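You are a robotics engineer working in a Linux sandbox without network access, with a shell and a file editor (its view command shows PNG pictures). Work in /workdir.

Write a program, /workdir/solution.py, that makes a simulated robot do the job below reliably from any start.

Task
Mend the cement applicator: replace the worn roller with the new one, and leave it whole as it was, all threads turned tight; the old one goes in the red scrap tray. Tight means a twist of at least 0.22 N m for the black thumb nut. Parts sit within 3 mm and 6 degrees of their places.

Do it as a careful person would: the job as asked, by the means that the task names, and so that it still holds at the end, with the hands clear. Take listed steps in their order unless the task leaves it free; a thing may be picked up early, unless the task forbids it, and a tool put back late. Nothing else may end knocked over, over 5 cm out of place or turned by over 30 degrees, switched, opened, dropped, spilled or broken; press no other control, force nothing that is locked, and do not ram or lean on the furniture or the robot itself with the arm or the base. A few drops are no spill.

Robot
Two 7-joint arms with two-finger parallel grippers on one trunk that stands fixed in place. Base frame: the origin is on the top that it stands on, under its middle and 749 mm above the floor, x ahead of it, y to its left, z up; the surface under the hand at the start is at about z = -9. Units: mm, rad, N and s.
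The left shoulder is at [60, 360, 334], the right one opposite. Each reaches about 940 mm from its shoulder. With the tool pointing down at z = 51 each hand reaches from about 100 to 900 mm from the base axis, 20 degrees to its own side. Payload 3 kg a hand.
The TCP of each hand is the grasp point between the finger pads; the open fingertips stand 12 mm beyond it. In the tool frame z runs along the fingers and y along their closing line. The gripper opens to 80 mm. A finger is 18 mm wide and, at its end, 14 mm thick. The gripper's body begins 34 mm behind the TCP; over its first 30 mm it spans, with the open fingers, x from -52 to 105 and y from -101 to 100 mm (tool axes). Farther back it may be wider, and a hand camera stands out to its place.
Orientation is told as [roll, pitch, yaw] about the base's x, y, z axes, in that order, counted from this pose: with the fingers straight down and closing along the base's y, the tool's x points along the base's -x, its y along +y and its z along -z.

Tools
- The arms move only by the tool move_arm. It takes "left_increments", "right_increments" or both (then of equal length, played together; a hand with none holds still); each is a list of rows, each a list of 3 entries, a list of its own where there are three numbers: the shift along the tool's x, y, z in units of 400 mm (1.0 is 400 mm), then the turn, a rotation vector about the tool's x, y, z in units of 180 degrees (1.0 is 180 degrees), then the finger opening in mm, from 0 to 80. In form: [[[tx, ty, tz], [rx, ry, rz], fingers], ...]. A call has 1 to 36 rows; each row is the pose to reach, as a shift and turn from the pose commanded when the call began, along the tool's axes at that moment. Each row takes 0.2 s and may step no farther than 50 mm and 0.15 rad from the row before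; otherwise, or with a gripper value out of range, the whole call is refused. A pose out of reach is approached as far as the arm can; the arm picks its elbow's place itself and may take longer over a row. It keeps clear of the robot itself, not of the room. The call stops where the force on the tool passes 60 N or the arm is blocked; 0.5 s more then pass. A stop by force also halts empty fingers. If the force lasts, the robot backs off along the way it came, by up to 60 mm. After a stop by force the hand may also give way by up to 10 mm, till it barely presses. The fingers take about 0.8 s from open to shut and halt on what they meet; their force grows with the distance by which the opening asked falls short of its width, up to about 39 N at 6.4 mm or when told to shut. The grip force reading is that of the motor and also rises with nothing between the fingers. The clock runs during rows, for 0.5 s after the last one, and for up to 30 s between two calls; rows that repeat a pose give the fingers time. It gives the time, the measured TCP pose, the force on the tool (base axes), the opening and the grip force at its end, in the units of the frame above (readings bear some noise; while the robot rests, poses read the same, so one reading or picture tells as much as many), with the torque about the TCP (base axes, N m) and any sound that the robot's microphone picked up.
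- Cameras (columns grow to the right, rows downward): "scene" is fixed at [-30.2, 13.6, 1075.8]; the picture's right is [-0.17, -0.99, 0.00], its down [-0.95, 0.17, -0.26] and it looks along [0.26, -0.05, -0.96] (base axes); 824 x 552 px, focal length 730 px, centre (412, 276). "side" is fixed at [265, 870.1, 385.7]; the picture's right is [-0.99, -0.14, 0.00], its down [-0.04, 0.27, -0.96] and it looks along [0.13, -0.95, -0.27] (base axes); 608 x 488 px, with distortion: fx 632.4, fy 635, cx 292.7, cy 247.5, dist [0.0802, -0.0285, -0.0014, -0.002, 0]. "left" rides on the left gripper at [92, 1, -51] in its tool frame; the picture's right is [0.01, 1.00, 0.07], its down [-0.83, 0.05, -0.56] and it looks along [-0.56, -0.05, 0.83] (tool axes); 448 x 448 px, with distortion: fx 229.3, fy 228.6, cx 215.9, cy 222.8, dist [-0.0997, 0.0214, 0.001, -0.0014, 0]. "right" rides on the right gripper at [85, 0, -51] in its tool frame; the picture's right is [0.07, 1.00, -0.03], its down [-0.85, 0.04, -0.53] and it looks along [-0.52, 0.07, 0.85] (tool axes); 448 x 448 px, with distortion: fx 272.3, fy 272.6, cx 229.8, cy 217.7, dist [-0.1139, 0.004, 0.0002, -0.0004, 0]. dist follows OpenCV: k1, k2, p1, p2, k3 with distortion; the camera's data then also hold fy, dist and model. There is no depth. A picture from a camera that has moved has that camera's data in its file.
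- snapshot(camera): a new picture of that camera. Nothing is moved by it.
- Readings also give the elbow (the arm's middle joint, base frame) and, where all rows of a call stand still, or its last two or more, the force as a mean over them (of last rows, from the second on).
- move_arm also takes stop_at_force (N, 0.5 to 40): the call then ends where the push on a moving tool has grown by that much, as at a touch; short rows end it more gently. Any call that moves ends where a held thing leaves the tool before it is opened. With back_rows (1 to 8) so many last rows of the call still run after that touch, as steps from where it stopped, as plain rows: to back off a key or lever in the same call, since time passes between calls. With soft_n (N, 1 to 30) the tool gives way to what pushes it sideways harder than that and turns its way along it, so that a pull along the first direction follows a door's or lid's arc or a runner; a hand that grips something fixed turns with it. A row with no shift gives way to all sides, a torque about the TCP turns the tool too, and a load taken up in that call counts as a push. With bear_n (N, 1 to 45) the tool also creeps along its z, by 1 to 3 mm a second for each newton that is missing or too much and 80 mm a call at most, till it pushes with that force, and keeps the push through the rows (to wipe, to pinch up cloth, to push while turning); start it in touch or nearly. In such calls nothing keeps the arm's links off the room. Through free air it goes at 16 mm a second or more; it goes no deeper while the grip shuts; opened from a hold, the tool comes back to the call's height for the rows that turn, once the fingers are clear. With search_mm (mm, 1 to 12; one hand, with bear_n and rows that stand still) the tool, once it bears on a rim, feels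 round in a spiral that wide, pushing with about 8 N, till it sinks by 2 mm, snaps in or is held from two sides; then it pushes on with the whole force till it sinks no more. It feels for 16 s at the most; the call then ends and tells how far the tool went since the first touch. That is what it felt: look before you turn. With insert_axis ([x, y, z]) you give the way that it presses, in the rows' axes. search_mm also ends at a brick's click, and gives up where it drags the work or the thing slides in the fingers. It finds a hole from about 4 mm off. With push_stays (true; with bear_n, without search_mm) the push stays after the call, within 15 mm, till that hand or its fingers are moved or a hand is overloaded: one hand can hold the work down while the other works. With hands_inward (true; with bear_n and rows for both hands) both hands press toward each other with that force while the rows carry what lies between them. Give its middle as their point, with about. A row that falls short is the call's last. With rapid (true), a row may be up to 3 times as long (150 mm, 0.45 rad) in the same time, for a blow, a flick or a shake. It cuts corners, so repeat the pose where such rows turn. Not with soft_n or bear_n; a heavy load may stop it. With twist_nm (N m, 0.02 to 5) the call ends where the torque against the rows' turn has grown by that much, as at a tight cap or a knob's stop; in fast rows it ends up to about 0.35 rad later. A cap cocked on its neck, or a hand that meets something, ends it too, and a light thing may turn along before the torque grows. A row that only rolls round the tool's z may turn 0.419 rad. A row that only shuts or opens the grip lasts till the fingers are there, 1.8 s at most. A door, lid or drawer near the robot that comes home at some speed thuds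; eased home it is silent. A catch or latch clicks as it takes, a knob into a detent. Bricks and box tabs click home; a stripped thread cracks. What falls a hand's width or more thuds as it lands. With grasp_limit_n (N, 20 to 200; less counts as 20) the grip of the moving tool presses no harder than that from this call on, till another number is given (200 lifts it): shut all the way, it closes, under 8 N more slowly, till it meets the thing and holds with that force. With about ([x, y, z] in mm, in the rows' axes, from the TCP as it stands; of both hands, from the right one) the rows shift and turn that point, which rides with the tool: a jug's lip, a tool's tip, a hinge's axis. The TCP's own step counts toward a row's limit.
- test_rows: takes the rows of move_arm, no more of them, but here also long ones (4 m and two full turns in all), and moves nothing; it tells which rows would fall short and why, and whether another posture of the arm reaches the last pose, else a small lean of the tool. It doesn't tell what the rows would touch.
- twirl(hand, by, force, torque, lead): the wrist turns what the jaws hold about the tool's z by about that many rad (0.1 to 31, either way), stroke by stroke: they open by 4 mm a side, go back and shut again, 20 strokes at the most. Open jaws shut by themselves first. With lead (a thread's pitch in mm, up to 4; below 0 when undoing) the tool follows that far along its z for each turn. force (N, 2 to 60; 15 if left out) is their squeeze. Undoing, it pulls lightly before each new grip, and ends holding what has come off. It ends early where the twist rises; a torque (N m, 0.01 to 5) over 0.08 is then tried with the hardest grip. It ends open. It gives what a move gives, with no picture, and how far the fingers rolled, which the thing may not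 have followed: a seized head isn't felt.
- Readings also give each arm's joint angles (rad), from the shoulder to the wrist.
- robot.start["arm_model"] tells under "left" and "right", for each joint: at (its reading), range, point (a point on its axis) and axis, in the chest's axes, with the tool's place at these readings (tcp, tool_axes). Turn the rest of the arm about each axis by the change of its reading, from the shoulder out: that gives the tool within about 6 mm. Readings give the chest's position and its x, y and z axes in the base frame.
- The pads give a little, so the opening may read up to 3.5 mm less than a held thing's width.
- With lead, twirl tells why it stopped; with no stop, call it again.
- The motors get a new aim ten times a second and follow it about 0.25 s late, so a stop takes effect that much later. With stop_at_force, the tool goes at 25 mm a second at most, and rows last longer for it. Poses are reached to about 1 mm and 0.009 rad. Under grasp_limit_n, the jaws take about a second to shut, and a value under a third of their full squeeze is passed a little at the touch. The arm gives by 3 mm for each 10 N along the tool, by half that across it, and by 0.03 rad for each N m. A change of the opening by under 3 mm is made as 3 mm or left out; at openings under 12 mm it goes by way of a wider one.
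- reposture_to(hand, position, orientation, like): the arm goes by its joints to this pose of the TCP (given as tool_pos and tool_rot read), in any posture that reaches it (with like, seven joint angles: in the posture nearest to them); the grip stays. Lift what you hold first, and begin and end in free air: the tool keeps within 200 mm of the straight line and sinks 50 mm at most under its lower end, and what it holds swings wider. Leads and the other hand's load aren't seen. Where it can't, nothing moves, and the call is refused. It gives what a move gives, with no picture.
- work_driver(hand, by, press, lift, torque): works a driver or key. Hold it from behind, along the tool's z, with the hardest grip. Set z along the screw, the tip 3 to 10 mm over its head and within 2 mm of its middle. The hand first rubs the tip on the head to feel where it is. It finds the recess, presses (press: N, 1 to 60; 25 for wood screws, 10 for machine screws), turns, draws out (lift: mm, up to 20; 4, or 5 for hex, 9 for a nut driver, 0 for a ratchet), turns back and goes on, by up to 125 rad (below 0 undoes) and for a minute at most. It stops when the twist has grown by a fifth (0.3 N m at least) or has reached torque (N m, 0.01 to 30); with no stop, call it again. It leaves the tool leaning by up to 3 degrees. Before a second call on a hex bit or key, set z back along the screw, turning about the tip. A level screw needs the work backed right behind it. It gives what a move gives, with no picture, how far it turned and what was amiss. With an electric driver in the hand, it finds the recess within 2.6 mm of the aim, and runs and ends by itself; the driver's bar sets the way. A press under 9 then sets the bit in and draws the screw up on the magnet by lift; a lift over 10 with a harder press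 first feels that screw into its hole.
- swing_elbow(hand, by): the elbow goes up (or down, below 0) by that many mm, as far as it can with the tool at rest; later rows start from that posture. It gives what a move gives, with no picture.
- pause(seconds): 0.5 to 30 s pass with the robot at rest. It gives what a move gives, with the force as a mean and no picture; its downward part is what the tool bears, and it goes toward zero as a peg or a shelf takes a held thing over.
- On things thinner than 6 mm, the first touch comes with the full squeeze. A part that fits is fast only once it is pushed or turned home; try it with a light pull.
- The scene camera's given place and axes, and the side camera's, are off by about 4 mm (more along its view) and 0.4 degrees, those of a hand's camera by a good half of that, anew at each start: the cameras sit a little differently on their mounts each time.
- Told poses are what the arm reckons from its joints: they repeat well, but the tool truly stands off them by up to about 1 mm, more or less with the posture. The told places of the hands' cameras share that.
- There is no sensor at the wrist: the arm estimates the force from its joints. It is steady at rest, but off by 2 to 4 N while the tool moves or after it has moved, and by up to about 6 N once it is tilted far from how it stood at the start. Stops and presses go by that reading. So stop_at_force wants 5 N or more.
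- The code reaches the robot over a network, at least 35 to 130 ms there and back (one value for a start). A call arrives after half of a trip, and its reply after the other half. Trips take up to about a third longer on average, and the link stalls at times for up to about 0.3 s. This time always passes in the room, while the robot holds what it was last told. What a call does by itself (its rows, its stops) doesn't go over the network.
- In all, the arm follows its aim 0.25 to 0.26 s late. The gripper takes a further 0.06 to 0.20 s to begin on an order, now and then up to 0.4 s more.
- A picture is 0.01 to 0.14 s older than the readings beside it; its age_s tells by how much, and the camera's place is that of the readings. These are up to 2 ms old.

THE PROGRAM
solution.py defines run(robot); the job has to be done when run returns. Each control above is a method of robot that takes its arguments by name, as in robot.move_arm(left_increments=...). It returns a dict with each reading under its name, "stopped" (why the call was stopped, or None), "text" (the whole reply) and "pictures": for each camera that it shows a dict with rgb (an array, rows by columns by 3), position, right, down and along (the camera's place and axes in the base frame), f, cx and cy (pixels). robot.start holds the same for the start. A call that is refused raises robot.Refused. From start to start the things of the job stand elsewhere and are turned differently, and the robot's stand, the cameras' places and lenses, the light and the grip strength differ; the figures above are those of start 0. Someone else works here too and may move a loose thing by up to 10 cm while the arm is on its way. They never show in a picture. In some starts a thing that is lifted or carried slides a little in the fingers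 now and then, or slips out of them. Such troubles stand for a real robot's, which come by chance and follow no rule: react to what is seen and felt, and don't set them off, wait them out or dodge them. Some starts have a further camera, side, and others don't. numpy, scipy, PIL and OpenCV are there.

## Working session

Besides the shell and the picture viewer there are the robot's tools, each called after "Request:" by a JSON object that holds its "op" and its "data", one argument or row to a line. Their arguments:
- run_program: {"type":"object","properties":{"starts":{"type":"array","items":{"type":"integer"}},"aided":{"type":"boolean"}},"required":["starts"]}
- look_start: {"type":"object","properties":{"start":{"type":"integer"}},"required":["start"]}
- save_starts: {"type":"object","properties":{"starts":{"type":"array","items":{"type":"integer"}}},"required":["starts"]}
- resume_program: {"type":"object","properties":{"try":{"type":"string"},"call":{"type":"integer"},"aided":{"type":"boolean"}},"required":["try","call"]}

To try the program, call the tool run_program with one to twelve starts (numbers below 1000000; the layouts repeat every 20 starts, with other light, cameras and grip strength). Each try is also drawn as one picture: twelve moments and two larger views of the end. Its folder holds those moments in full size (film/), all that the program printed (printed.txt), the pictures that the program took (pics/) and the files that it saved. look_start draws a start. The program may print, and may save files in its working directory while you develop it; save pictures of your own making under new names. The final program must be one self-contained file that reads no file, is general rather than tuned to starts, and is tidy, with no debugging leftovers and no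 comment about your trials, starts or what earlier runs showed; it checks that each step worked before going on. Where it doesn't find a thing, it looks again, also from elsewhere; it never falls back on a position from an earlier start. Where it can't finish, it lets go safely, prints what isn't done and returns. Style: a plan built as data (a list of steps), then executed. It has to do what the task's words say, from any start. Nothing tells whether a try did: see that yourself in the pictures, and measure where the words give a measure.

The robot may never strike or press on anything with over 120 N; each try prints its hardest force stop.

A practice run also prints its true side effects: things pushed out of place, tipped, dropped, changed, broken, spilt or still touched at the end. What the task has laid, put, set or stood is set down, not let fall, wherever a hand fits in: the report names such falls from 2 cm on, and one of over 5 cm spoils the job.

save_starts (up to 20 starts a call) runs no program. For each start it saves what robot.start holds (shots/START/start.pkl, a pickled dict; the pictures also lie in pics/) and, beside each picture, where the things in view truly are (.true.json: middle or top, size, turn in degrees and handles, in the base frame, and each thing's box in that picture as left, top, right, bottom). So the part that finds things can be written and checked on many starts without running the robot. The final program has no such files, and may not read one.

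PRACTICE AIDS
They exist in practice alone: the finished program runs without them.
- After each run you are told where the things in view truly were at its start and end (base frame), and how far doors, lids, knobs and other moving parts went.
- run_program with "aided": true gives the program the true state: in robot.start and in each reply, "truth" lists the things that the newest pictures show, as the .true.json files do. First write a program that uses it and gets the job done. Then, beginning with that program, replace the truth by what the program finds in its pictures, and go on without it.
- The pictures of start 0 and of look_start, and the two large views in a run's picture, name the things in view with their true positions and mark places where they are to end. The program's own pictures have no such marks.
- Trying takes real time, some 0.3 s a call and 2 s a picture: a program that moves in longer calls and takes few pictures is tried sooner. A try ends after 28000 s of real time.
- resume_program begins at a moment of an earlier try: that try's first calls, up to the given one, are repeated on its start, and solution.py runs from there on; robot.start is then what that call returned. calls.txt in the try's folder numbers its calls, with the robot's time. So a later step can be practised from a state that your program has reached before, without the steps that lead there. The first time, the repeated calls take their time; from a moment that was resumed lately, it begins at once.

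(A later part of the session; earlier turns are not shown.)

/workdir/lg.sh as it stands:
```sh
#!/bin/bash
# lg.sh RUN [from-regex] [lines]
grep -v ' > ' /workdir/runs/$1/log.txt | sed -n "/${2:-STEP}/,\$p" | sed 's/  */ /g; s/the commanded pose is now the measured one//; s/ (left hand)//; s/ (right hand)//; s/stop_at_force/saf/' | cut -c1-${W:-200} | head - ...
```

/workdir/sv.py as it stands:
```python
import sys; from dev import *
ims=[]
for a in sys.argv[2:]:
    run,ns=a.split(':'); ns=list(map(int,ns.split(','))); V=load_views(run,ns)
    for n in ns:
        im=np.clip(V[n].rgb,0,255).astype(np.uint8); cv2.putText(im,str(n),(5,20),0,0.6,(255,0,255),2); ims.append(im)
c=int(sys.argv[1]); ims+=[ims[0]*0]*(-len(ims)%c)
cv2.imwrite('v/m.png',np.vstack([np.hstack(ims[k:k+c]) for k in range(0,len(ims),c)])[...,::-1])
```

```bash
cd /workdir && W=215 ./lg.sh 017_start12 "STEP *drop right cap" 2000 | grep -v "choose_spots\|< search\|< pick\|< fetch\|! fetch\|! pick Trouble('no pose\|bring_over" | sed -n 1,125p
```

```text
 332.3 c160 v52 STEP drop right cap cpu 26
 361.2 c170 v55 < best_pose (right,[144.24 72.48 12.46] y-60.1 zx0.0 zy-0.0) tests 4
 379.6 c178 v59 < confirm . [159.58 46.12 4.05] y119.7 zx-0.0 zy-0.0 t0 marks n2 max0.97 last0.97 TRUE [160.0, 46.0, 4.0] y30.0 t0 err [-0.42 0.12 0.05]
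 389.1 c186 v60 < confirm . [159.99 45.89 4.02] y120.1 zx-0.0 zy-0.0 t0 marks n1 max0.84 last0.84 TRUE [160.0, 46.0, 4.0] y30.0 t0 err [-0.01 -0.11 0.02]
 393.7 c189 v61 < measure_in_hand . [-29.83 0.05 -8.44] y-0.1 zx-0.1 zy0.0 w24.4 marks n1 max0.9 last0.9 TRUE [160.0, 47.0, 39.0] y30.0 t0 err [-0.38 -0.56 -0.13]
 393.7 c189 v61 RECOVERED right cap attempts 1
 398.9 c191 v61 # move_arm {} heard: thud [207.6, 21.9, 131.1] [0.1, 0.4, 1.3] 34.2 j [ 0.98 0.42 -0.17]
 398.9 c191 v61 DROPPED right cap [208.2 21.92 130.91] y-71.5 zx45.8 zy0.1
 400.0 c192 v61 # move_arm {} right hand out of reach, approached as far as the arm can: row 3 (row 3: the arm would meet the other arm; short by 9.0 mm and 0.0 rad) [208.5, 22.3, 151.5] [-0.5, -1.2, -0.5] 34.2 j [ 
 400.0 c192 v61 STEP drop right cap cpu 29
 412.8 c198 v64 places [[196.0, -84.0, 13.0]]
 436.8 c210 v70 < examine . [201.69 -93.16 4. ] y139.7 zx-0.0 zy-0.0 t0 marks n62 max0.97 last0.94 TRUE [202.0, -93.0, 4.0] y50.0 t0 err [-0.31 -0.16 0. ]
 436.8 c211 v70 < best_pose (right,[178.75 -73.73 12.4 ] y-40.3 zx0.0 zy-0.0) tests 5
 475.1 c221 v74 < confirm . [201.78 -92.94 3.99] y139.7 zx-0.0 zy-0.0 t0 marks n1 max0.96 last0.96 TRUE [202.0, -93.0, 4.0] y50.0 t0 err [-0.22 0.06 -0.01]
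 484.7 c229 v75 < confirm . [202.16 -93. 3.99] y139.8 zx0.0 zy-0.0 t0 marks n1 max0.75 last0.75 TRUE [202.0, -93.0, 4.0] y50.0 t0 err [ 0.16 0. -0.01]
 489.3 c232 v76 < measure_in_hand . [-30.22 0.52 -9.51] y-0.3 zx0.3 zy0.0 w24.4 marks n1 max0.84 last0.84 TRUE [202.0, -92.0, 39.0] y49.0 t0 err [-0.16 -0.39 -0.46]
 489.3 c232 v76 RECOVERED right cap attempts 1
 492.9 c234 v76 # move_arm {} heard: thud [210.1, 3.5, 140.0] [0.4, -1.5, 0.4] 34.2 j [ 0.74 0.47 -1.35]
 492.9 c234 v76 DROPPED right cap [210.94 4.11 139.9 ] y-36.2 zx-0.0 zy0.0
 494.2 c235 v76 STEP drop right cap cpu 42
 509.4 c242 v79 places [[214.0, 6.0, 19.0]]
 533.3 c254 v85 < examine . [208.68 20.15 4.04] y95.5 zx-0.0 zy-0.0 t0 marks n62 max0.98 last0.98 TRUE [209.0, 21.0, 4.0] y-174.0 t0 err [-0.32 -0.85 0.04]
 533.3 c254 v85 ! best_pose Trouble('no pose of the hand for the right cap is clear and in reach')
 567.6 c262 v88 ! best_pose Trouble('no pose of the hand for the right cap is clear and in reach')
 576.5 c268 v91 ! best_pose Trouble('no pose of the hand for the right cap is clear and in reach')
 585.4 c274 v94 ! best_pose Trouble('no pose of the hand for the right cap is clear and in reach')
 585.4 c274 v94 STEP finish right cap cpu 62
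 585.4 c274 v94 DEAD right cap
 585.4 c274 v94 STEP drop right nut cpu 62
 604.1 c282 v97 < best_pose (right,[159.6 -49.25 13.44] y-167.3 zx-0.0 zy0.0) tests 6
 623.0 c290 v101 < confirm . [159.58 -49.45 6.94] y121.4 zx-0.0 zy-0.0 t0 marks n5 max0.98 last0.98 TRUE [160.0, -49.0, 7.0] y6.0 t0 err [-0.42 -0.45 -0.06]
 632.9 c298 v102 < confirm . [158.75 -49.35 6.93] y123.9 zx-0.0 zy0.0 t0 marks n1 max0.9 last0.9 TRUE [160.0, -49.0, 7.0] y6.0 t0 err [-1.25 -0.35 -0.07]
 637.2 c301 v103 < measure_in_hand . [-0.12 -0.11 -6.61] y110.8 zx0.0 zy0.1 w29.4 marks n1 max0.77 last0.77 TRUE [160.0, -49.0, 42.0] y6.0 t0 err [-0.97 -0.65 -0.71]
 637.2 c301 v103 RECOVERED right nut attempts 1
 644.4 c302 v103 # move_arm {} right hand out of reach, approached as far as the arm can: row 31 (row 31: the arm would meet the other arm; short by 7.0 mm and 0.105 rad) [159.5, 93.3, 115.8] [0.8, -2.6, 0.4] 29.4 j
 645.2 c303 v103 # move_arm {} right hand out of reach, approached as far as the arm can: row 1 (row 1: the arm would meet the other arm; short by 5.0 mm and 0.087 rad) [159.4, 93.2, 115.7] [0.8, -2.7, 0.3] 29.4 j [
 646.3 c304 v103 # move_arm {} heard: thud [159.1, 93.3, 115.6] [1.2, -1.3, 0.8] 39.5 j [ 0.41 1. -0.58]
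 646.3 c304 v103 DROPPED right nut [156.83 112.66 110.14] y-14.5 zx19.7 zy13.8
 647.7 c305 v103 STEP drop right nut cpu 65
 661.7 c311 v106 places [[136.0, 6.0, 13.0], [640.0, -540.0, 85.0], [586.0, -522.0, 91.0]]
 678.3 c319 v109 # reposture_to {'hand': 'right'} [65.5, 59.9, 419.9] [3.4, -0.2, -0.3] 79.5 j [ 1.5 0.05 -0. ]
 692.7 c325 v112 < examine . [130.19 10.97 9.34] y-86.7 zx-51.0 zy7.4 t52 marks n66 max0.84 last0.83 TRUE [130.0, 11.0, 10.0] y44.0 t52 err [ 0.19 -0.03 -0.66]
 692.7 c329 v112 < best_pose (right,[129.62 8.19 14.65] y-101.7 zx11.5 zy0.0) tests 10
 726.6 c338 v116 < confirm . [129.94 11.04 9.34] y-86.2 zx-51.0 zy7.4 t52 marks n1 max0.73 last0.73 TRUE [130.0, 11.0, 10.0] y44.0 t52 err [-0.06 0.04 -0.66]
 736.2 c346 v117 < confirm . [129.83 10.94 9.34] y-86.0 zx-51.0 zy7.4 t52 marks n1 max0.84 last0.84 TRUE [130.0, 11.0, 10.0] y44.0 t52 err [-0.17 -0.06 -0.66]
 740.8 c349 v118 < measure_in_hand . [ 3.58 -0.15 -5.22] y-157.3 zx-64.4 zy8.8 w27.4 marks n3 max0.76 last0.76 TRUE [129.0, 11.0, 44.0] y45.0 t52 err [ 0.24 -0.61 0.47]
 740.8 c354 v118 < best_pose (right,[160.81 136.69 14.89] y-120.0 zx51.6 zy-0.0) tests 15
 748.0 c356 v119 < measure_in_hand . [ 3.71 0.39 -5.17] y-157.7 zx-64.0 zy8.7 w27.4 marks n1 max0.94 last0.94 TRUE [161.0, 135.0, 44.0] y37.0 t12 err [-0.8 -0.28 0.57]
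 750.9 c360 v120 < measure_in_hand . [ 3.47 -0.04 -5.06] y-157.5 zx-64.2 zy8.8 w27.4 marks n1 max0.87 last0.87 TRUE [161.0, 135.0, 28.0] y37.0 t12 err [-0.35 -0.67 1.03]
 754.9 c361 v120 # move_arm {'saf': 6.0} stopped in row 16: touch [161.0, 136.6, 14.9] [2.0, -2.1, 0.8] 27.4 j [0.64 0.83 0.59]
 754.9 c361 v120 < lower 0.19 F[2.0, -2.1, 0.8] [161. 136.6 14.9] y-119.7 zx51.3 zy-0.0
 757.4 c363 v120 # move_arm {} right hand out of reach, approached as far as the arm can: row 3 (row 3: the arm would meet the robot's body; short by 9.0 mm and 0.0 rad) [168.0, 149.0, 26.4] [1.8, -2.6, -0.2] 39.5 j
 774.7 c369 v122 # reposture_to {'hand': 'right'} [417.5, -138.4, 420.4] [1.9, -1.2, 0.4] 79.5 j [ 0.47 0.07 -0.02]
 778.4 c371 v123 places [[166.0, 132.0, 19.0], [136.0, -420.0, 25.0], [292.0, -450.0, 13.0], [658.0, -564.0, 61.0]]
 784.4 c374 v124 # move_arm {} right hand out of reach, approached as far as the arm can: row 4 (row 4: the arm would meet the other arm; short by 36.0 mm and 0.035 rad) [226.6, 170.3, 220.0] [1.4, -3.4, -0.3] 79.5 
 785.4 c376 v125 # move_arm {} right hand out of reach, approached as far as the arm can: row 2 (row 2: the arm would meet the other arm; short by 12.0 mm and 0.017 rad) [225.7, 170.2, 220.1] [1.1, -2.6, -0.2] 79.5 
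 800.3 c383 v129 < examine . [159.36 133.49 6.9 ] y-1.1 zx0.0 zy0.0 t0 marks n71 max0.95 last0.93 TRUE [159.0, 134.0, 7.0] y38.0 t0 err [ 0.36 -0.51 -0.1 ]
 800.3 c384 v129 < best_pose (right,[159.36 133.49 13.4 ] y-72.1 zx-0.0 zy0.0) tests 16
 835.3 c393 v133 < confirm . [159.8 133.17 6.9 ] y-1.6 zx-0.0 zy0.0 t0 marks n1 max0.93 last0.93 TRUE [159.0, 134.0, 7.0] y38.0 t0 err [ 0.8 -0.83 -0.1 ]
 844.9 c401 v134 < confirm . [159.77 132.83 6.89] y0.7 zx0.0 zy-0.0 t0 marks n1 max0.92 last0.92 TRUE [159.0, 134.0, 7.0] y38.0 t0 err [ 0.77 -1.17 -0.11]
 849.2 c404 v135 < measure_in_hand . [ 0.53 0.03 -7.24] y-107.7 zx0.2 zy-0.5 w27.7 marks n1 max0.91 last0.91 TRUE [159.0, 133.0, 42.0] y38.0 t0 err [-0.01 -0.27 -0.73]
 849.2 c404 v135 RECOVERED right nut attempts 1
 852.8 c406 v135 # move_arm {} heard: thud, thud [198.5, 153.3, 138.6] [0.5, -1.9, 0.1] 37.8 j [0.52 0.81 0.23]
 852.8 c406 v135 DROPPED right nut [197.65 153.25 138.45] y-84.0 zx0.9 zy-6.3
 854.2 c407 v135 STEP drop right nut cpu 89
 867.5 c413 v138 places [[226.0, 66.0, 13.0]]
 891.8 c425 v144 < examine . [226.3 67.82 13.62] y-17.9 zx-48.6 zy14.4 t128 marks n66 max0.81 last0.81 TRUE [226.0, 68.0, 14.0] y86.0 t127 err [ 0.3 -0.18 -0.38]
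 891.8 c426 v144 < best_pose (right,[223.5 67.3 14.68] y-169.5 zx-21.2 zy0.0) tests 17
 921.4 c431 v145 # reposture_to {'hand': 'right'} [478.8, -382.5, 420.0] [0.8, -1.4, -1.2] 80.1 j [-0.15 0.08 -0.03]
 932.5 c437 v148 < confirm . [226.53 67.62 13.62] y-18.5 zx-48.6 zy14.4 t128 marks n1 max0.84 last0.84 TRUE [226.0, 68.0, 14.0] y86.0 t127 err [ 0.53 -0.38 -0.38]
 938.8 c441 v148 # move_arm {'saf': 6.0} stopped in row 13: touch [218.9, 66.3, 25.8] [1.1, -1.3, 0.6] 43.1 j [ 1.91 -0.67 1.85]
 942.0 c442 v148 # move_arm {'saf': 6.0} stopped in row 13: touch [223.3, 67.4, 16.8] [0.0, -1.1, 0.6] 43.1 j [ 1.94 -0.67 1.72]
 943.4 c443 v148 # move_arm {'saf': 6.0} stopped in row 3: touch [223.6, 67.5, 17.1] [0.4, -1.5, 0.2] 43.1 j [ 1.94 -0.68 1.73]
 943.4 c444 v149 < confirm . [225.68 67.57 13.61] y-18.0 zx-48.6 zy14.4 t128 marks n1 max0.57 last0.57 TRUE [226.0, 68.0, 14.0] y87.0 t131 err [-0.32 -0.43 -0.39]
 947.8 c447 v150 < measure_in_hand . [ 0.4 -0.14 -4.03] y-43.8 zx-63.3 zy17.2 w27.7 marks n75 max0.67 last0.16 TRUE [226.0, 68.0, 48.0] y88.0 t131 err [-0.88 -0.31 -0.02]
 947.8 c448 v150 < best_pose (right,[167.45 174.08 14.08] y-150.0 zx51.6 zy-0.0) tests 18
 955.3 c450 v151 < measure_in_hand . [ 0.23 -0.23 -4.36] y-43.4 zx-63.3 zy17.2 w27.7 marks n1 max0.84 last0.84 TRUE [164.0, 173.0, 45.0] y134.0 t58 err [ 0.09 -0.44 0.7 ]
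 958.3 c454 v152 < measure_in_hand . [ 0.35 0.18 -4.39] y-42.8 zx-63.2 zy17.2 w27.7 marks n1 max0.85 last0.85 TRUE [166.0, 174.0, 31.0] y133.0 t58 err [-0.7 -0.85 -0.08]
 962.1 c455 v152 # move_arm {'saf': 6.0} stopped in row 16: touch [168.9, 174.6, 14.0] [0.5, -2.2, -0.4] 27.7 j [ 1.37 -0.21 0.32]
 962.1 c455 v152 < lower -0.27 F[0.5, -2.2, -0.4] [168.9 174.6 14. ] y-151.2 zx51.8 zy-0.5
 979.4 c463 v155 places [[166.0, 174.0, 13.0]]
 985.1 c466 v156 # move_arm {} right hand out of reach, approached as far as the arm can: row 3 (row 3: the arm would meet the other arm; short by 22.0 mm and 0.017 rad) [234.3, 191.6, 220.8] [0.2, -3.0, -1.0] 79.8 
 986.2 c468 v157 # move_arm {} right hand out of reach, approached as far as the arm can: row 2 (row 2: the arm would meet the other arm; short by 9.0 mm and 0.017 rad) [234.3, 191.6, 220.7] [0.2, -3.0, -0.9] 79.8 j
 1001.1 c475 v161 < examine . [166.55 174.94 9.05] y-113.4 zx-45.8 zy18.8 t52 marks n67 max0.87 last0.84 TRUE [166.0, 175.0, 10.0] y135.0 t52 err [ 0.55 -0.06 -0.95]
 1001.1 c476 v161 < best_pose (right,[164.11 173.5 14.18] y-149.5 zx-0.0 zy0.0) tests 19
 1031.9 c485 v165 < confirm . [166.31 174.92 9.05] y-113.3 zx-45.8 zy18.8 t52 marks n1 max0.9 last0.9 TRUE [166.0, 175.0, 10.0] y135.0 t52 err [ 0.31 -0.08 -0.95]
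 1041.5 c493 v166 < confirm . [166.19 175.06 9.06] y-112.2 zx-45.8 zy18.8 t52 marks n1 max0.69 last0.69 TRUE [166.0, 175.0, 10.0] y135.0 t52 err [ 0.19 0.06 -0.94]
 1046.1 c496 v167 < measure_in_hand . [ 2.59 -0.09 -4.99] y-143.6 zx-44.4 zy19.1 w28.3 marks n1 max0.87 last0.87 TRUE [166.0, 175.0, 44.0] y135.0 t52 err [-0.33 -0.54 -0.19]
 1046.1 c506 v167 ! best_pose Trouble('no pose of the hand for the right nut is clear and in reach')
 1046.1 c506 v167 ! set_down Trouble('no pose of the hand for the right nut is clear and in reach')
 1050.7 c514 v167 < best_pose (right,[159.91 -52.79 12.13] y-90.0 zx50.5 zy-0.0) tests 36
 1059.8 c517 v168 ! measure_in_hand Trouble('the right nut cannot be made out in the fingers')
 1059.8 c517 v168 ! set_down Trouble('the right nut cannot be made out in the fingers')
 1059.8 c517 v168 ! recover Trouble('the right nut cannot be made out in the fingers')
 1062.2 c519 v168 < best_pose (right,[243.52 211.96 12.13] y-120.0 zx50.5 zy-0.0) tests 37
 1068.5 c521 v169 < measure_in_hand . [ 1.76 0.06 -4.8 ] y-144.8 zx-42.6 zy18.5 w28.3 marks n150 max0.62 last0.03 TRUE [242.0, 211.0, 41.0] y173.0 t1 err [-0.66 -0.43 0.4 ]
 1073.6 c526 v170 ! measure_in_hand Trouble('the right nut cannot be made out in the fingers')
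 1073.6 c526 v170 ! set_down Trouble('the right nut cannot be made out in the fingers')
 1073.6 c526 v170 ! recover Trouble('the right nut cannot be made out in the fingers')
 1075.8 c527 v170 # move_arm {'saf': 25} right hand out of reach, approached as far as the arm can: row 8 (row 8: the arm is stretched; short by 4.0 mm and 0.0 rad) [255.0, 231.9, 52.9] [0.0, -3.7, -2.6] 28.3 j [1.0
 1075.8 c532 v170 < best_pose (right,[188.84 -65.37 11.47] y-60.0 zx48.4 zy0.0) tests 42
 1082.4 c534 v171 < measure_in_hand . [ 1.42 0.25 -4.4 ] y-144.5 zx-43.0 zy18.6 w28.3 marks n150 max0.75 last0.02 TRUE [190.0, -66.0, 41.0] y-128.0 t3 err [ 0.25 -1.15 1.01]
 1087.5 c539 v172 ! measure_in_hand Trouble('the right nut cannot be made out in the fingers')
 1087.5 c539 v172 ! set_down Trouble('the right nut cannot be made out in the fingers')
 1087.5 c539 v172 ! recover Trouble('the right nut cannot be made out in the fingers')
 1090.0 c541 v172 < best_pose (right,[ 506.07 -384.85 11.2 ] y120.0 zx51.6 zy0.0) tests 43
 1102.7 c543 v172 # move_arm {} stopped in row 15: the force on the tool passed its limit at 88 N (the readings are from after the stop);  [504.8, -385.4, 131.1] [-1.0, -2.1, -0.7] 28.3 j [-0.89 0.62 0.59]
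 1104.0 c544 v172 ! set_down Trouble('the right arm was stopped: stopped in row 15: the force on the tool passed its limit at 88 N (the readings are from after the stop); ')
 1104.0 c544 v172 ! recover Trouble('the right arm was stopped: stopped in row 15: the force on the tool passed its limit at 88 N (the readings are from after the stop); ')
 1104.0 c548 v172 < best_pose (right,[160.25 -52.62 10.93] y-90.0 zx48.8 zy0.0) tests 47
 1117.2 c552 v173 ! measure_in_hand Trouble('the right nut cannot be made out in the fingers')
 1117.2 c552 v173 ! set_down Trouble('the right nut cannot be made out in the fingers')
 1117.2 c552 v173 ! recover Trouble('the right nut cannot be made out in the fingers')
 1130.9 c564 v173 < best_pose (right,[244.85 211.07 11.2 ] y-150.0 zx51.6 zy0.0) tests 53
 1136.3 c566 v174 < measure_in_hand . [ 1.51 -0.22 -4.93] y-144.3 zx-43.3 zy18.7 w28.3 marks n225 max0.76 last0.02 TRUE [244.0, 212.0, 42.0] y143.0 t0 err [-0.91 -0.84 0.94]
 1139.9 c570 v175 < measure_in_hand . [ 1.5 -0.05 -4.83] y-144.7 zx-42.7 zy18.5 w28.3 marks n75 max0.47 last0.02 TRUE [243.0, 210.0, 27.0] y142.0 t0 err [-0.38 -0.06 0.84]
 1144.2 c571 v175 # move_arm {'saf': 6.0} stopped in row 16: touch [245.3, 211.3, 12.1] [-0.1, -4.4, 0.1] 28.3 j [-1.64 2.45 0.23]
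 1144.2 c571 v175 < lower 0.55 F[-0.1, -4.4, 0.1] [245.3 211.3 12.1] y-150.2 zx51.4 zy-0.1
 1147.7 c574 v176 ! confirm Trouble('the right nut is not where it was')
 1147.7 c574 v176 ! set_down Trouble('the right nut is not where it was')
 1147.7 c574 v176 ! recover Trouble('the right nut is not where it was')
 1149.2 c575 v176 # move_arm {'saf': 25} right hand out of reach, approached as far as the arm can: row 3 (row 3: joint 3 at its end (1 is at the shoulder); short by 5.0 mm and 0.0 rad) [295.6, 240.4, 60.0] [1.0, -2
 1156.5 c577 v176 # reposture_to {'hand': 'right'} [213.3, 30.0, 420.3] [0.9, -2.6, 0.1] 80.1 j [ 1.16 0.03 -0.01]
 1167.8 c583 v179 places [[244.0, 210.0, 13.0], [580.0, -528.0, 85.0], [634.0, -546.0, 73.0]]
 1174.0 c586 v180 # move_arm {} right hand out of reach, approached as far as the arm can: row 5 (row 5: the arm is stretched; short by 14.0 mm and 0.017 rad) [288.0, 290.6, 220.5] [1.3, -4.3, 0.2] 80.1 j [1.22 0.03
```

```bash
cd /workdir && W=200 ./lg.sh 017_start7 "STEP *take off right nut" 2000 | grep -v "< search\|< pick\|< fetch\|! fetch\|! pick Trouble('no pose\|bring_over\|go_to_nut" | sed -n '1,12p'; echo ...;  W=200 ./lg.sh 017_start7 "STEP *drop worn" 2000 | grep -v "choose_spots\|< search\|< pick\|< fetch\|! fetch\|! pick Trouble('no pose\|bring_over" | sed -n 1,90p
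```

```text
 267.1 c121 v42 STEP take off right nut cpu 24
 283.4 c128 v45 < choose_spots . [[502.5, -100.0], [175.0, 170.0], [195.0, -20.0], [515.0, -32.5]]
 406.1 c179 v54 < measure_in_hand . [-0.9 -0.16 -6.37] y-0.0 zx-0.4 zy0.0 w27.8 marks n1 max0.85 last0.85 TRUE [343.0, -7.0, 134.0] y30.0 t0 err [ 0.92 0.94 -0.28]
 406.1 c180 v54 < best_pose (right,[503.16 -99.43 14.35] y-150.0 zx-0.4 zy0.0) tests 2
 417.1 c183 v55 < measure_in_hand . [-0.91 -0.15 -6.46] y-0.0 zx-0.2 zy0.0 w27.8 marks n1 max0.81 last0.81 TRUE [502.0, -101.0, 43.0] y-157.0 t0 err [ 0.61 0.23 -0.57]
 420.0 c187 v56 < measure_in_hand . [-1.1 -0.34 -6.17] y-0.0 zx-0.3 zy0.0 w27.8 marks n1 max0.79 last0.79 TRUE [502.0, -100.0, 28.0] y-157.0 t0 err [-0.05 0.07 -0.38]
 422.5 c188 v56 # move_arm {'saf': 6.0} stopped in row 9: touch [503.3, -99.6, 25.5] [1.7, -2.3, 2.1] 27.8 j [0.18 0.29 0.3 ]
 424.0 c189 v56 # move_arm {'saf': 6.0} stopped in row 5: touch [504.6, -100.4, 23.6] [3.1, -2.1, 1.6] 27.8 j [0.18 0.29 0.29]
 425.1 c190 v56 # move_arm {'saf': 6.0} stopped in row 3: touch [504.1, -100.2, 24.3] [2.6, -1.9, 2.5] 27.8 j [0.18 0.29 0.3 ]
 425.1 c190 v56 < lower 10.16 F[2.6, -1.9, 2.5] [ 504.1 -100.2 24.3] y-150.5 zx-0.3 zy0.6
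 426.7 c191 v56 ! set_down Trouble('something lies where the right nut was to go')
 429.1 c193 v56 < best_pose (right,[174.66 171.1 14.18] y-90.0 zx-0.0 zy0.0) tests 3
...
 571.7 c275 v80 STEP drop worn roller cpu 34
 580.6 c277 v80 < best_pose (right,[323.43 67.84 57.68] y-92.6 zx-0.0 zy0.0) tests 8
 589.0 c279 v80 # reposture_to {'hand': 'right'} [363.2, -650.7, 420.1] [1.0, -0.4, -0.7] 79.5 j [-0.81 0.04 -0.02]
 605.8 c287 v84 < confirm . [323.93 66.2 53.71] y87.5 zx0.0 zy-0.0 t0 marks n1 max0.83 last0.83 TRUE [323.0, 68.0, 55.0] y-93.0 t11 err [ 0.93 -1.8 -1.29]
 615.3 c295 v85 < confirm . [324.17 65.2 53.75] y87.4 zx0.0 zy0.0 t0 marks n1 max0.81 last0.81 TRUE [323.0, 68.0, 55.0] y-93.0 t11 err [ 1.17 -2.8 -1.25]
 621.3 c298 v86 < measure_in_hand . [ 2.69 -0.49 -3.28] y0.1 zx-0.3 zy-0.0 w41.4 marks n5 max0.81 last0.81 TRUE [323.0, 68.0, 90.0] y-93.0 t11 err [ 1.13 0.37 -0.77]
 621.3 c298 v86 RECOVERED worn roller attempts 1
 627.2 c300 v86 # move_arm {} heard: thud [501.7, -217.0, 147.2] [0.4, 0.2, 0.1] 51.4 j [-0.16 0.55 0.35]
 627.2 c300 v86 DROPPED worn roller [ 501.63 -217.08 147.21] y-159.9 zx12.8 zy-9.7
 628.5 c301 v86 STEP drop worn roller cpu 36
 638.3 c307 v89 places [[334.0, 36.0, 63.0], [328.0, 102.0, 33.0], [454.0, -240.0, 33.0]]
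 646.3 c313 v92 < examine . [324.17 65.2 53.75] y87.4 zx0.0 zy0.0 t0 marks n60 max0.5 last0.3 TRUE [465.0, -234.0, 31.0] y-159.0 t16 err [-140.83 299.2 22.75]
 659.6 c319 v95 < examine . [324.17 65.2 53.75] y87.4 zx0.0 zy0.0 t0 marks n61 max0.54 last0.49 TRUE [465.0, -234.0, 31.0] y-159.0 t16 err [-140.83 299.2 22.75]
 677.2 c325 v98 < examine . [ 464.54 -234.76 29.78] y21.1 zx-11.1 zy0.0 t11 marks n58 max0.8 last0.78 TRUE [465.0, -234.0, 31.0] y-159.0 t16 err [-0.46 -0.76 -1.22]
 677.2 c326 v98 < best_pose (right,[ 465.26 -234.49 33.71] y-158.9 zx11.1 zy0.0) tests 9
 702.8 c334 v102 < confirm . [ 464.9 -234.77 29.77] y21.2 zx-11.1 zy0.0 t11 marks n1 max0.74 last0.74 TRUE [465.0, -234.0, 31.0] y-159.0 t16 err [-0.1 -0.77 -1.23]
 712.5 c342 v103 < confirm . [ 464.91 -234.85 29.79] y21.1 zx-11.1 zy0.0 t11 marks n1 max0.6 last0.6 TRUE [465.0, -234.0, 31.0] y-159.0 t16 err [-0.09 -0.85 -1.21]
 717.5 c345 v104 < measure_in_hand . [ 0.36 -0.32 -3.06] y-0.2 zx-1.1 zy-0.0 w41.4 marks n1 max0.77 last0.77 TRUE [472.0, -231.0, 71.0] y-159.0 t17 err [ 0.59 -1. -1.17]
 717.5 c345 v104 RECOVERED worn roller attempts 1
 725.2 c347 v104 DROPPED worn roller [393.6 -25.49 144.08] y-54.0 zx-11.4 zy-15.7
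 726.6 c348 v104 STEP drop worn roller cpu 63
 736.8 c350 v104 # reposture_to {'hand': 'right'} [356.8, -64.0, 420.2] [1.4, 0.0, -1.0] 79.9 j [ 0.69 0.08 -0.04]
 747.0 c356 v107 places [[412.0, -84.0, 33.0]]
 755.1 c362 v110 < examine . [388.92 -79.81 20.07] y170.6 zx-0.0 zy-0.0 t0 marks n62 max0.79 last0.73 TRUE [388.0, -80.0, 20.0] y-9.0 t22 err [0.92 0.19 0.07]
 755.1 c363 v110 < best_pose (right,[403.38 -82.22 28.07] y170.6 zx-0.0 zy0.0) tests 10
 782.8 c371 v114 < confirm . [387.55 -79.67 20.06] y170.7 zx-0.0 zy0.0 t0 marks n1 max0.69 last0.69 TRUE [388.0, -80.0, 20.0] y-9.0 t22 err [-0.45 0.33 0.06]
 788.1 c375 v114 # move_arm {'saf': 6.0} stopped in row 8: touch [401.9, -81.9, 53.7] [1.3, 0.5, 0.7] 55.9 j [0.64 0.04 0.87]
 789.4 c376 v114 # move_arm {'saf': 6.0} stopped in row 3: touch [402.0, -81.9, 53.7] [1.0, 0.6, 1.1] 55.9 j [0.63 0.04 0.87]
 789.4 c376 v114 ! pick Trouble('the hand met something on its way to the worn roller')
 800.3 c384 v117 < best_pose (right,[403.17 -82.33 28.04] y-9.4 zx0.0 zy-0.0) tests 11
 824.9 c393 v121 < confirm . [389.39 -79.54 20.02] y170.7 zx-0.0 zy0.0 t0 marks n2 max0.73 last0.63 TRUE [388.0, -80.0, 20.0] y-9.0 t22 err [1.39 0.46 0.02]
 830.2 c397 v121 # move_arm {'saf': 6.0} stopped in row 8: touch [403.3, -81.7, 53.4] [-0.5, 0.7, 1.6] 55.9 j [ 0.54 0.12 -2.21]
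 835.6 c398 v121 # move_arm {'saf': 6.0} stopped in row 24: touch [404.1, -82.7, 32.3] [-0.6, 0.2, 1.8] 55.9 j [ 0.55 0.09 -2.19]
 837.1 c399 v121 # move_arm {'saf': 6.0} stopped in row 4: touch [404.3, -82.5, 32.3] [-0.1, 0.5, 2.0] 55.9 j [ 0.55 0.1 -2.19]
 837.1 c400 v122 < confirm . [389.03 -79.74 19.99] y170.9 zx-0.0 zy0.0 t0 marks n1 max0.56 last0.56 TRUE [388.0, -80.0, 20.0] y-9.0 t22 err [ 1.03 0.26 -0.01]
 846.4 c403 v123 < measure_in_hand . [ 14.72 -1.37 -12.38] y0.6 zx1.0 zy-0.0 w44.8 marks n75 max0.58 last0.32 TRUE [389.0, -78.0, 58.0] y-9.0 t22 err [ 0.43 -0.67 0.11]
 846.4 c403 v123 RECOVERED worn roller attempts 2
 856.8 c405 v123 # move_arm {} heard: thud [456.6, -163.5, 148.1] [2.1, -0.4, -0.2] 54.8 j [0.39 0.08 0.38]
 856.8 c405 v123 DROPPED worn roller [ 455.96 -164.01 145.91] y-166.1 zx-0.0 zy0.0
 858.1 c406 v123 STEP scrap worn roller cpu 81
 864.2 c409 v124 # move_arm {} right hand out of reach, approached as far as the arm can: row 9 (row 9: the arm is stretched; short by 8.0 mm and 0.0 rad) [597.7, 3.0, 399.8] [0.7, 0.3, 1.9] 79.5 j [0
 864.2 c410 v125 < find_tray . ([505.78 -8.44 38.68] y93.4 zx0.0 zy0.0,[144.61 77.01])
 875.2 c416 v128 places [[484.0, -168.0, 33.0], [532.0, -162.0, 33.0], [604.0, -48.0, 39.0]]
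 883.9 c422 v131 < examine . [ 505.66 -163.59 20.03] y7.5 zx0.0 zy0.0 t0 marks n62 max0.77 last0.71 TRUE [506.0, -163.0, 20.0] y-173.0 t56 err [-0.34 -0.59 0.03]
 883.9 c422 v131 < is_in_tray False 
 897.6 c429 v134 < best_pose (right,[ 505.98 -163.47 24.02] y-172.6 zx-0.0 zy0.0) tests 12
 915.4 c437 v138 < confirm . [ 506.29 -163.3 20. ] y7.6 zx-0.0 zy0.0 t0 marks n2 max0.75 last0.71 TRUE [506.0, -163.0, 20.0] y-173.0 t56 err [ 0.29 -0.3 0. ]
 917.8 c439 v138 # move_arm {'saf': 6.0} stopped in row 3: touch [507.3, -162.9, 68.1] [0.9, 0.3, 4.3] 55.9 j [0.22 0.17 0.38]
 919.4 c440 v138 # move_arm {'saf': 6.0} stopped in row 5: touch [506.9, -162.4, 67.7] [1.0, -0.4, 4.3] 55.9 j [0.22 0.17 0.38]
 919.4 c440 v138 ! pick Trouble('the hand met something on its way to the worn roller')
 927.8 c444 v139 # move_arm {} right hand out of reach, approached as far as the arm can: row 9 (row 9: the arm is stretched; short by 13.0 mm and 0.0 rad) [607.1, -14.1, 400.2] [0.0, -0.1, 0.9] 79.5 
 927.8 c445 v140 < find_tray . ([529.3 -7.71 38.68] y91.5 zx0.0 zy0.0,[131.69 75.17])
 935.8 c451 v143 < is_in_tray False 
 942.7 c458 v146 < best_pose (right,[ 520.34 -161.53 23.97] y-172.4 zx-0.0 zy0.0) tests 13
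 960.6 c466 v150 < confirm . [ 506.43 -163.28 19.95] y7.5 zx-0.0 zy0.0 t0 marks n3 max0.74 last0.68 TRUE [506.0, -163.0, 20.0] y-173.0 t56 err [ 0.43 -0.28 -0.05]
 964.9 c470 v150 # move_arm {'saf': 6.0} stopped in row 3: touch [522.1, -161.3, 68.3] [2.1, 0.7, 3.4] 55.9 j [0.15 0.22 0.42]
 964.9 c470 v150 ! pick Trouble('the hand met something on its way to the worn roller')
 973.4 c474 v151 # move_arm {} right hand out of reach, approached as far as the arm can: row 9 (row 9: the arm is stretched; short by 14.0 mm and 0.0 rad) [606.1, -13.9, 400.1] [1.3, -0.3, 1.6] 79.5 
 973.4 c475 v152 < find_tray . ([529.64 -6.07 38.68] y91.3 zx0.0 zy0.0,[131.03 74.22])
 981.5 c481 v155 < is_in_tray False 
 988.4 c488 v158 < best_pose (right,[ 463.61 -172.2 27.22] y-172.6 zx-0.0 zy24.1) tests 14
 1006.5 c496 v162 < confirm . [ 506.14 -163.27 19.92] y7.7 zx-0.0 zy0.0 t0 marks n3 max0.86 last0.86 TRUE [506.0, -163.0, 20.0] y-173.0 t56 err [ 0.14 -0.27 -0.08]
 1013.5 c500 v162 # move_arm {'saf': 6.0} stopped in row 15: touch [464.2, -173.0, 27.2] [0.6, 1.2, 0.9] 55.9 j [-0.01 0.41 -0.74]
 1016.3 c504 v163 < confirm . [ 506.54 -163.18 19.89] y7.6 zx0.0 zy0.0 t0 marks n1 max0.84 last0.84 TRUE [506.0, -163.0, 20.0] y-173.0 t56 err [ 0.54 -0.18 -0.11]
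 1021.1 c507 v164 < measure_in_hand . [43.45 -0.26 -9.11] y0.1 zx0.4 zy0.0 w41.4 marks n1 max0.91 last0.91 TRUE [508.0, -180.0, 56.0] y-172.0 t56 err [ 1.13 0.44 -0.98]
 1021.1 c508 v164 < best_pose (right,[529.31 -49.47 33.33] y-88.9 zx0.4 zy-5.7) tests 15
 1027.0 c510 v165 < measure_in_hand . [43.1 -0.11 -9.27] y0.0 zx0.2 zy0.0 w41.4 marks n1 max0.92 last0.92 TRUE [529.0, -6.0, 95.0] y-89.0 t86 err [ 0.84 0.27 -1.13]
 1029.9 c514 v166 < measure_in_hand . [43.17 -0.14 -9.04] y0.0 zx0.4 zy0.0 w41.4 marks n1 max0.87 last0.87 TRUE [529.0, -6.0, 80.0] y-89.0 t86 err [ 0.43 0.85 -1.25]
 1029.9 c515 v167 < tray_is_below True 
 1037.2 c516 v167 # move_arm {'saf': 6.0} stopped in row 33: touch [529.4, -48.7, 44.7] [1.0, 0.8, -2.7] 41.4 j [ 0.38 0.18 -0.65]
 1038.4 c517 v167 # move_arm {'saf': 6.0} stopped in row 3: touch [529.3, -48.9, 44.7] [-0.3, 0.5, -2.2] 41.4 j [ 0.38 0.18 -0.65]
 1038.4 c517 v167 < lower 11.45 F[-0.3, 0.5, -2.2] [529.3 -48.9 44.7] y-89.3 zx0.5 zy-5.9
 1061.1 c523 v168 # move_arm {} left hand out of reach, approached as far as the arm can: row 8 (row 8: the arm is stretched; short by 21.0 mm and 0.0 rad) [550.9, -82.0, 398.3] [-1.7, 2.5, 0.4] 79.9 
 1061.1 c524 v169 < find_tray . ([530.01 0.88 38.68] y91.6 zx0.0 zy0.0,[127.99 75.14])
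 1070.5 c527 v169 < best_pose (right,[531.01 -42.22 33.32] y-88.5 zx0.4 zy-0.0) tests 16
 1077.7 c529 v170 < measure_in_hand . [43.37 -0.17 -9.73] y0.2 zx-0.0 zy0.0 w41.4 marks n1 max0.92 last0.92 TRUE [529.0, 0.0, 95.0] y-88.0 t81 err [ 0.66 1.24 -0.82]
 1080.5 c533 v171 < measure_in_hand . [43.15 0.19 -9.49] y0.2 zx0.1 zy0.0 w41.4 marks n1 max0.9 last0.9 TRUE [529.0, -1.0, 80.0] y-89.0 t80 err [ 0.89 1.22 -0.68]
 1080.5 c534 v172 < tray_is_below True 
 1088.1 c535 v172 # move_arm {'saf': 6.0} stopped in row 34: touch [531.1, -42.5, 44.1] [1.5, 0.9, -3.2] 41.4 j [ 0.35 0.22 -0.81]
 1089.5 c536 v172 # move_arm {'saf': 6.0} stopped in row 4: touch [531.1, -42.9, 44.1] [1.1, -0.8, -2.2] 41.4 j [ 0.35 0.22 -0.81]
 1089.5 c536 v172 < lower 10.52 F[1.1, -0.8, -2.2] [531.1 -42.9 44.1] y-88.8 zx0.2 zy0.2
 1111.4 c542 v173 # move_arm {} left hand out of reach, approached as far as the arm can: row 8 (row 8: the arm is stretched; short by 11.0 mm and 0.0 rad) [556.7, -74.3, 399.9] [-2.1, 1.1, -0.5] 79.9
 1111.4 c543 v174 < find_tray . ([530.02 0.85 38.68] y92.3 zx0.0 zy0.0,[129.05 74.49])
 1120.8 c546 v174 < best_pose (right,[531.77 -42.24 33.58] y-87.9 zx0.1 zy-0.0) tests 17
 1128.0 c548 v175 < measure_in_hand . [43.09 0.17 -9.9 ] y0.3 zx-0.2 zy0.0 w41.4 marks n1 max0.9 last0.9 TRUE [532.0, 0.0, 96.0] y-88.0 t81 err [ 0.64 0.47 -1.8 ]
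 1130.8 c552 v176 < measure_in_hand . [42.93 -0.03 -9.67] y0.3 zx-0.2 zy0.0 w41.4 marks n1 max0.9 last0.9 TRUE [530.0, 0.0, 80.0] y-88.0 t80 err [ 0.3 0.83 -1.19]
 1138.1 c553 v176 # move_arm {'saf': 6.0} stopped in row 33: touch [531.4, -42.3, 44.3] [1.8, 0.8, -2.0] 41.4 j [ 0.35 0.22 -0.83]
 1139.5 c554 v176 # move_arm {'saf': 6.0} stopped in row 4: touch [531.4, -42.5, 44.3] [2.1, 0.9, -1.6] 41.4 j [ 0.35 0.22 -0.83]
 1139.5 c554 v176 < lower 10.79 F[2.1, 0.9, -1.6] [531.4 -42.5 44.3] y-88.2 zx-0.0 zy-0.1
 1161.4 c560 v177 # move_arm {} left hand out of reach, approached as far as the arm can: row 8 (row 8: the arm is stretched; short by 31.0 mm and 0.0 rad) [545.0, -91.9, 398.7] [-2.7, 1.0, 0.1] 79.9 
```

```bash
cd /workdir && python3 sv.py 4 017_start7:44,56,88,98,104,106,110,122,123,124,127,167
```

```text
(no output)
```

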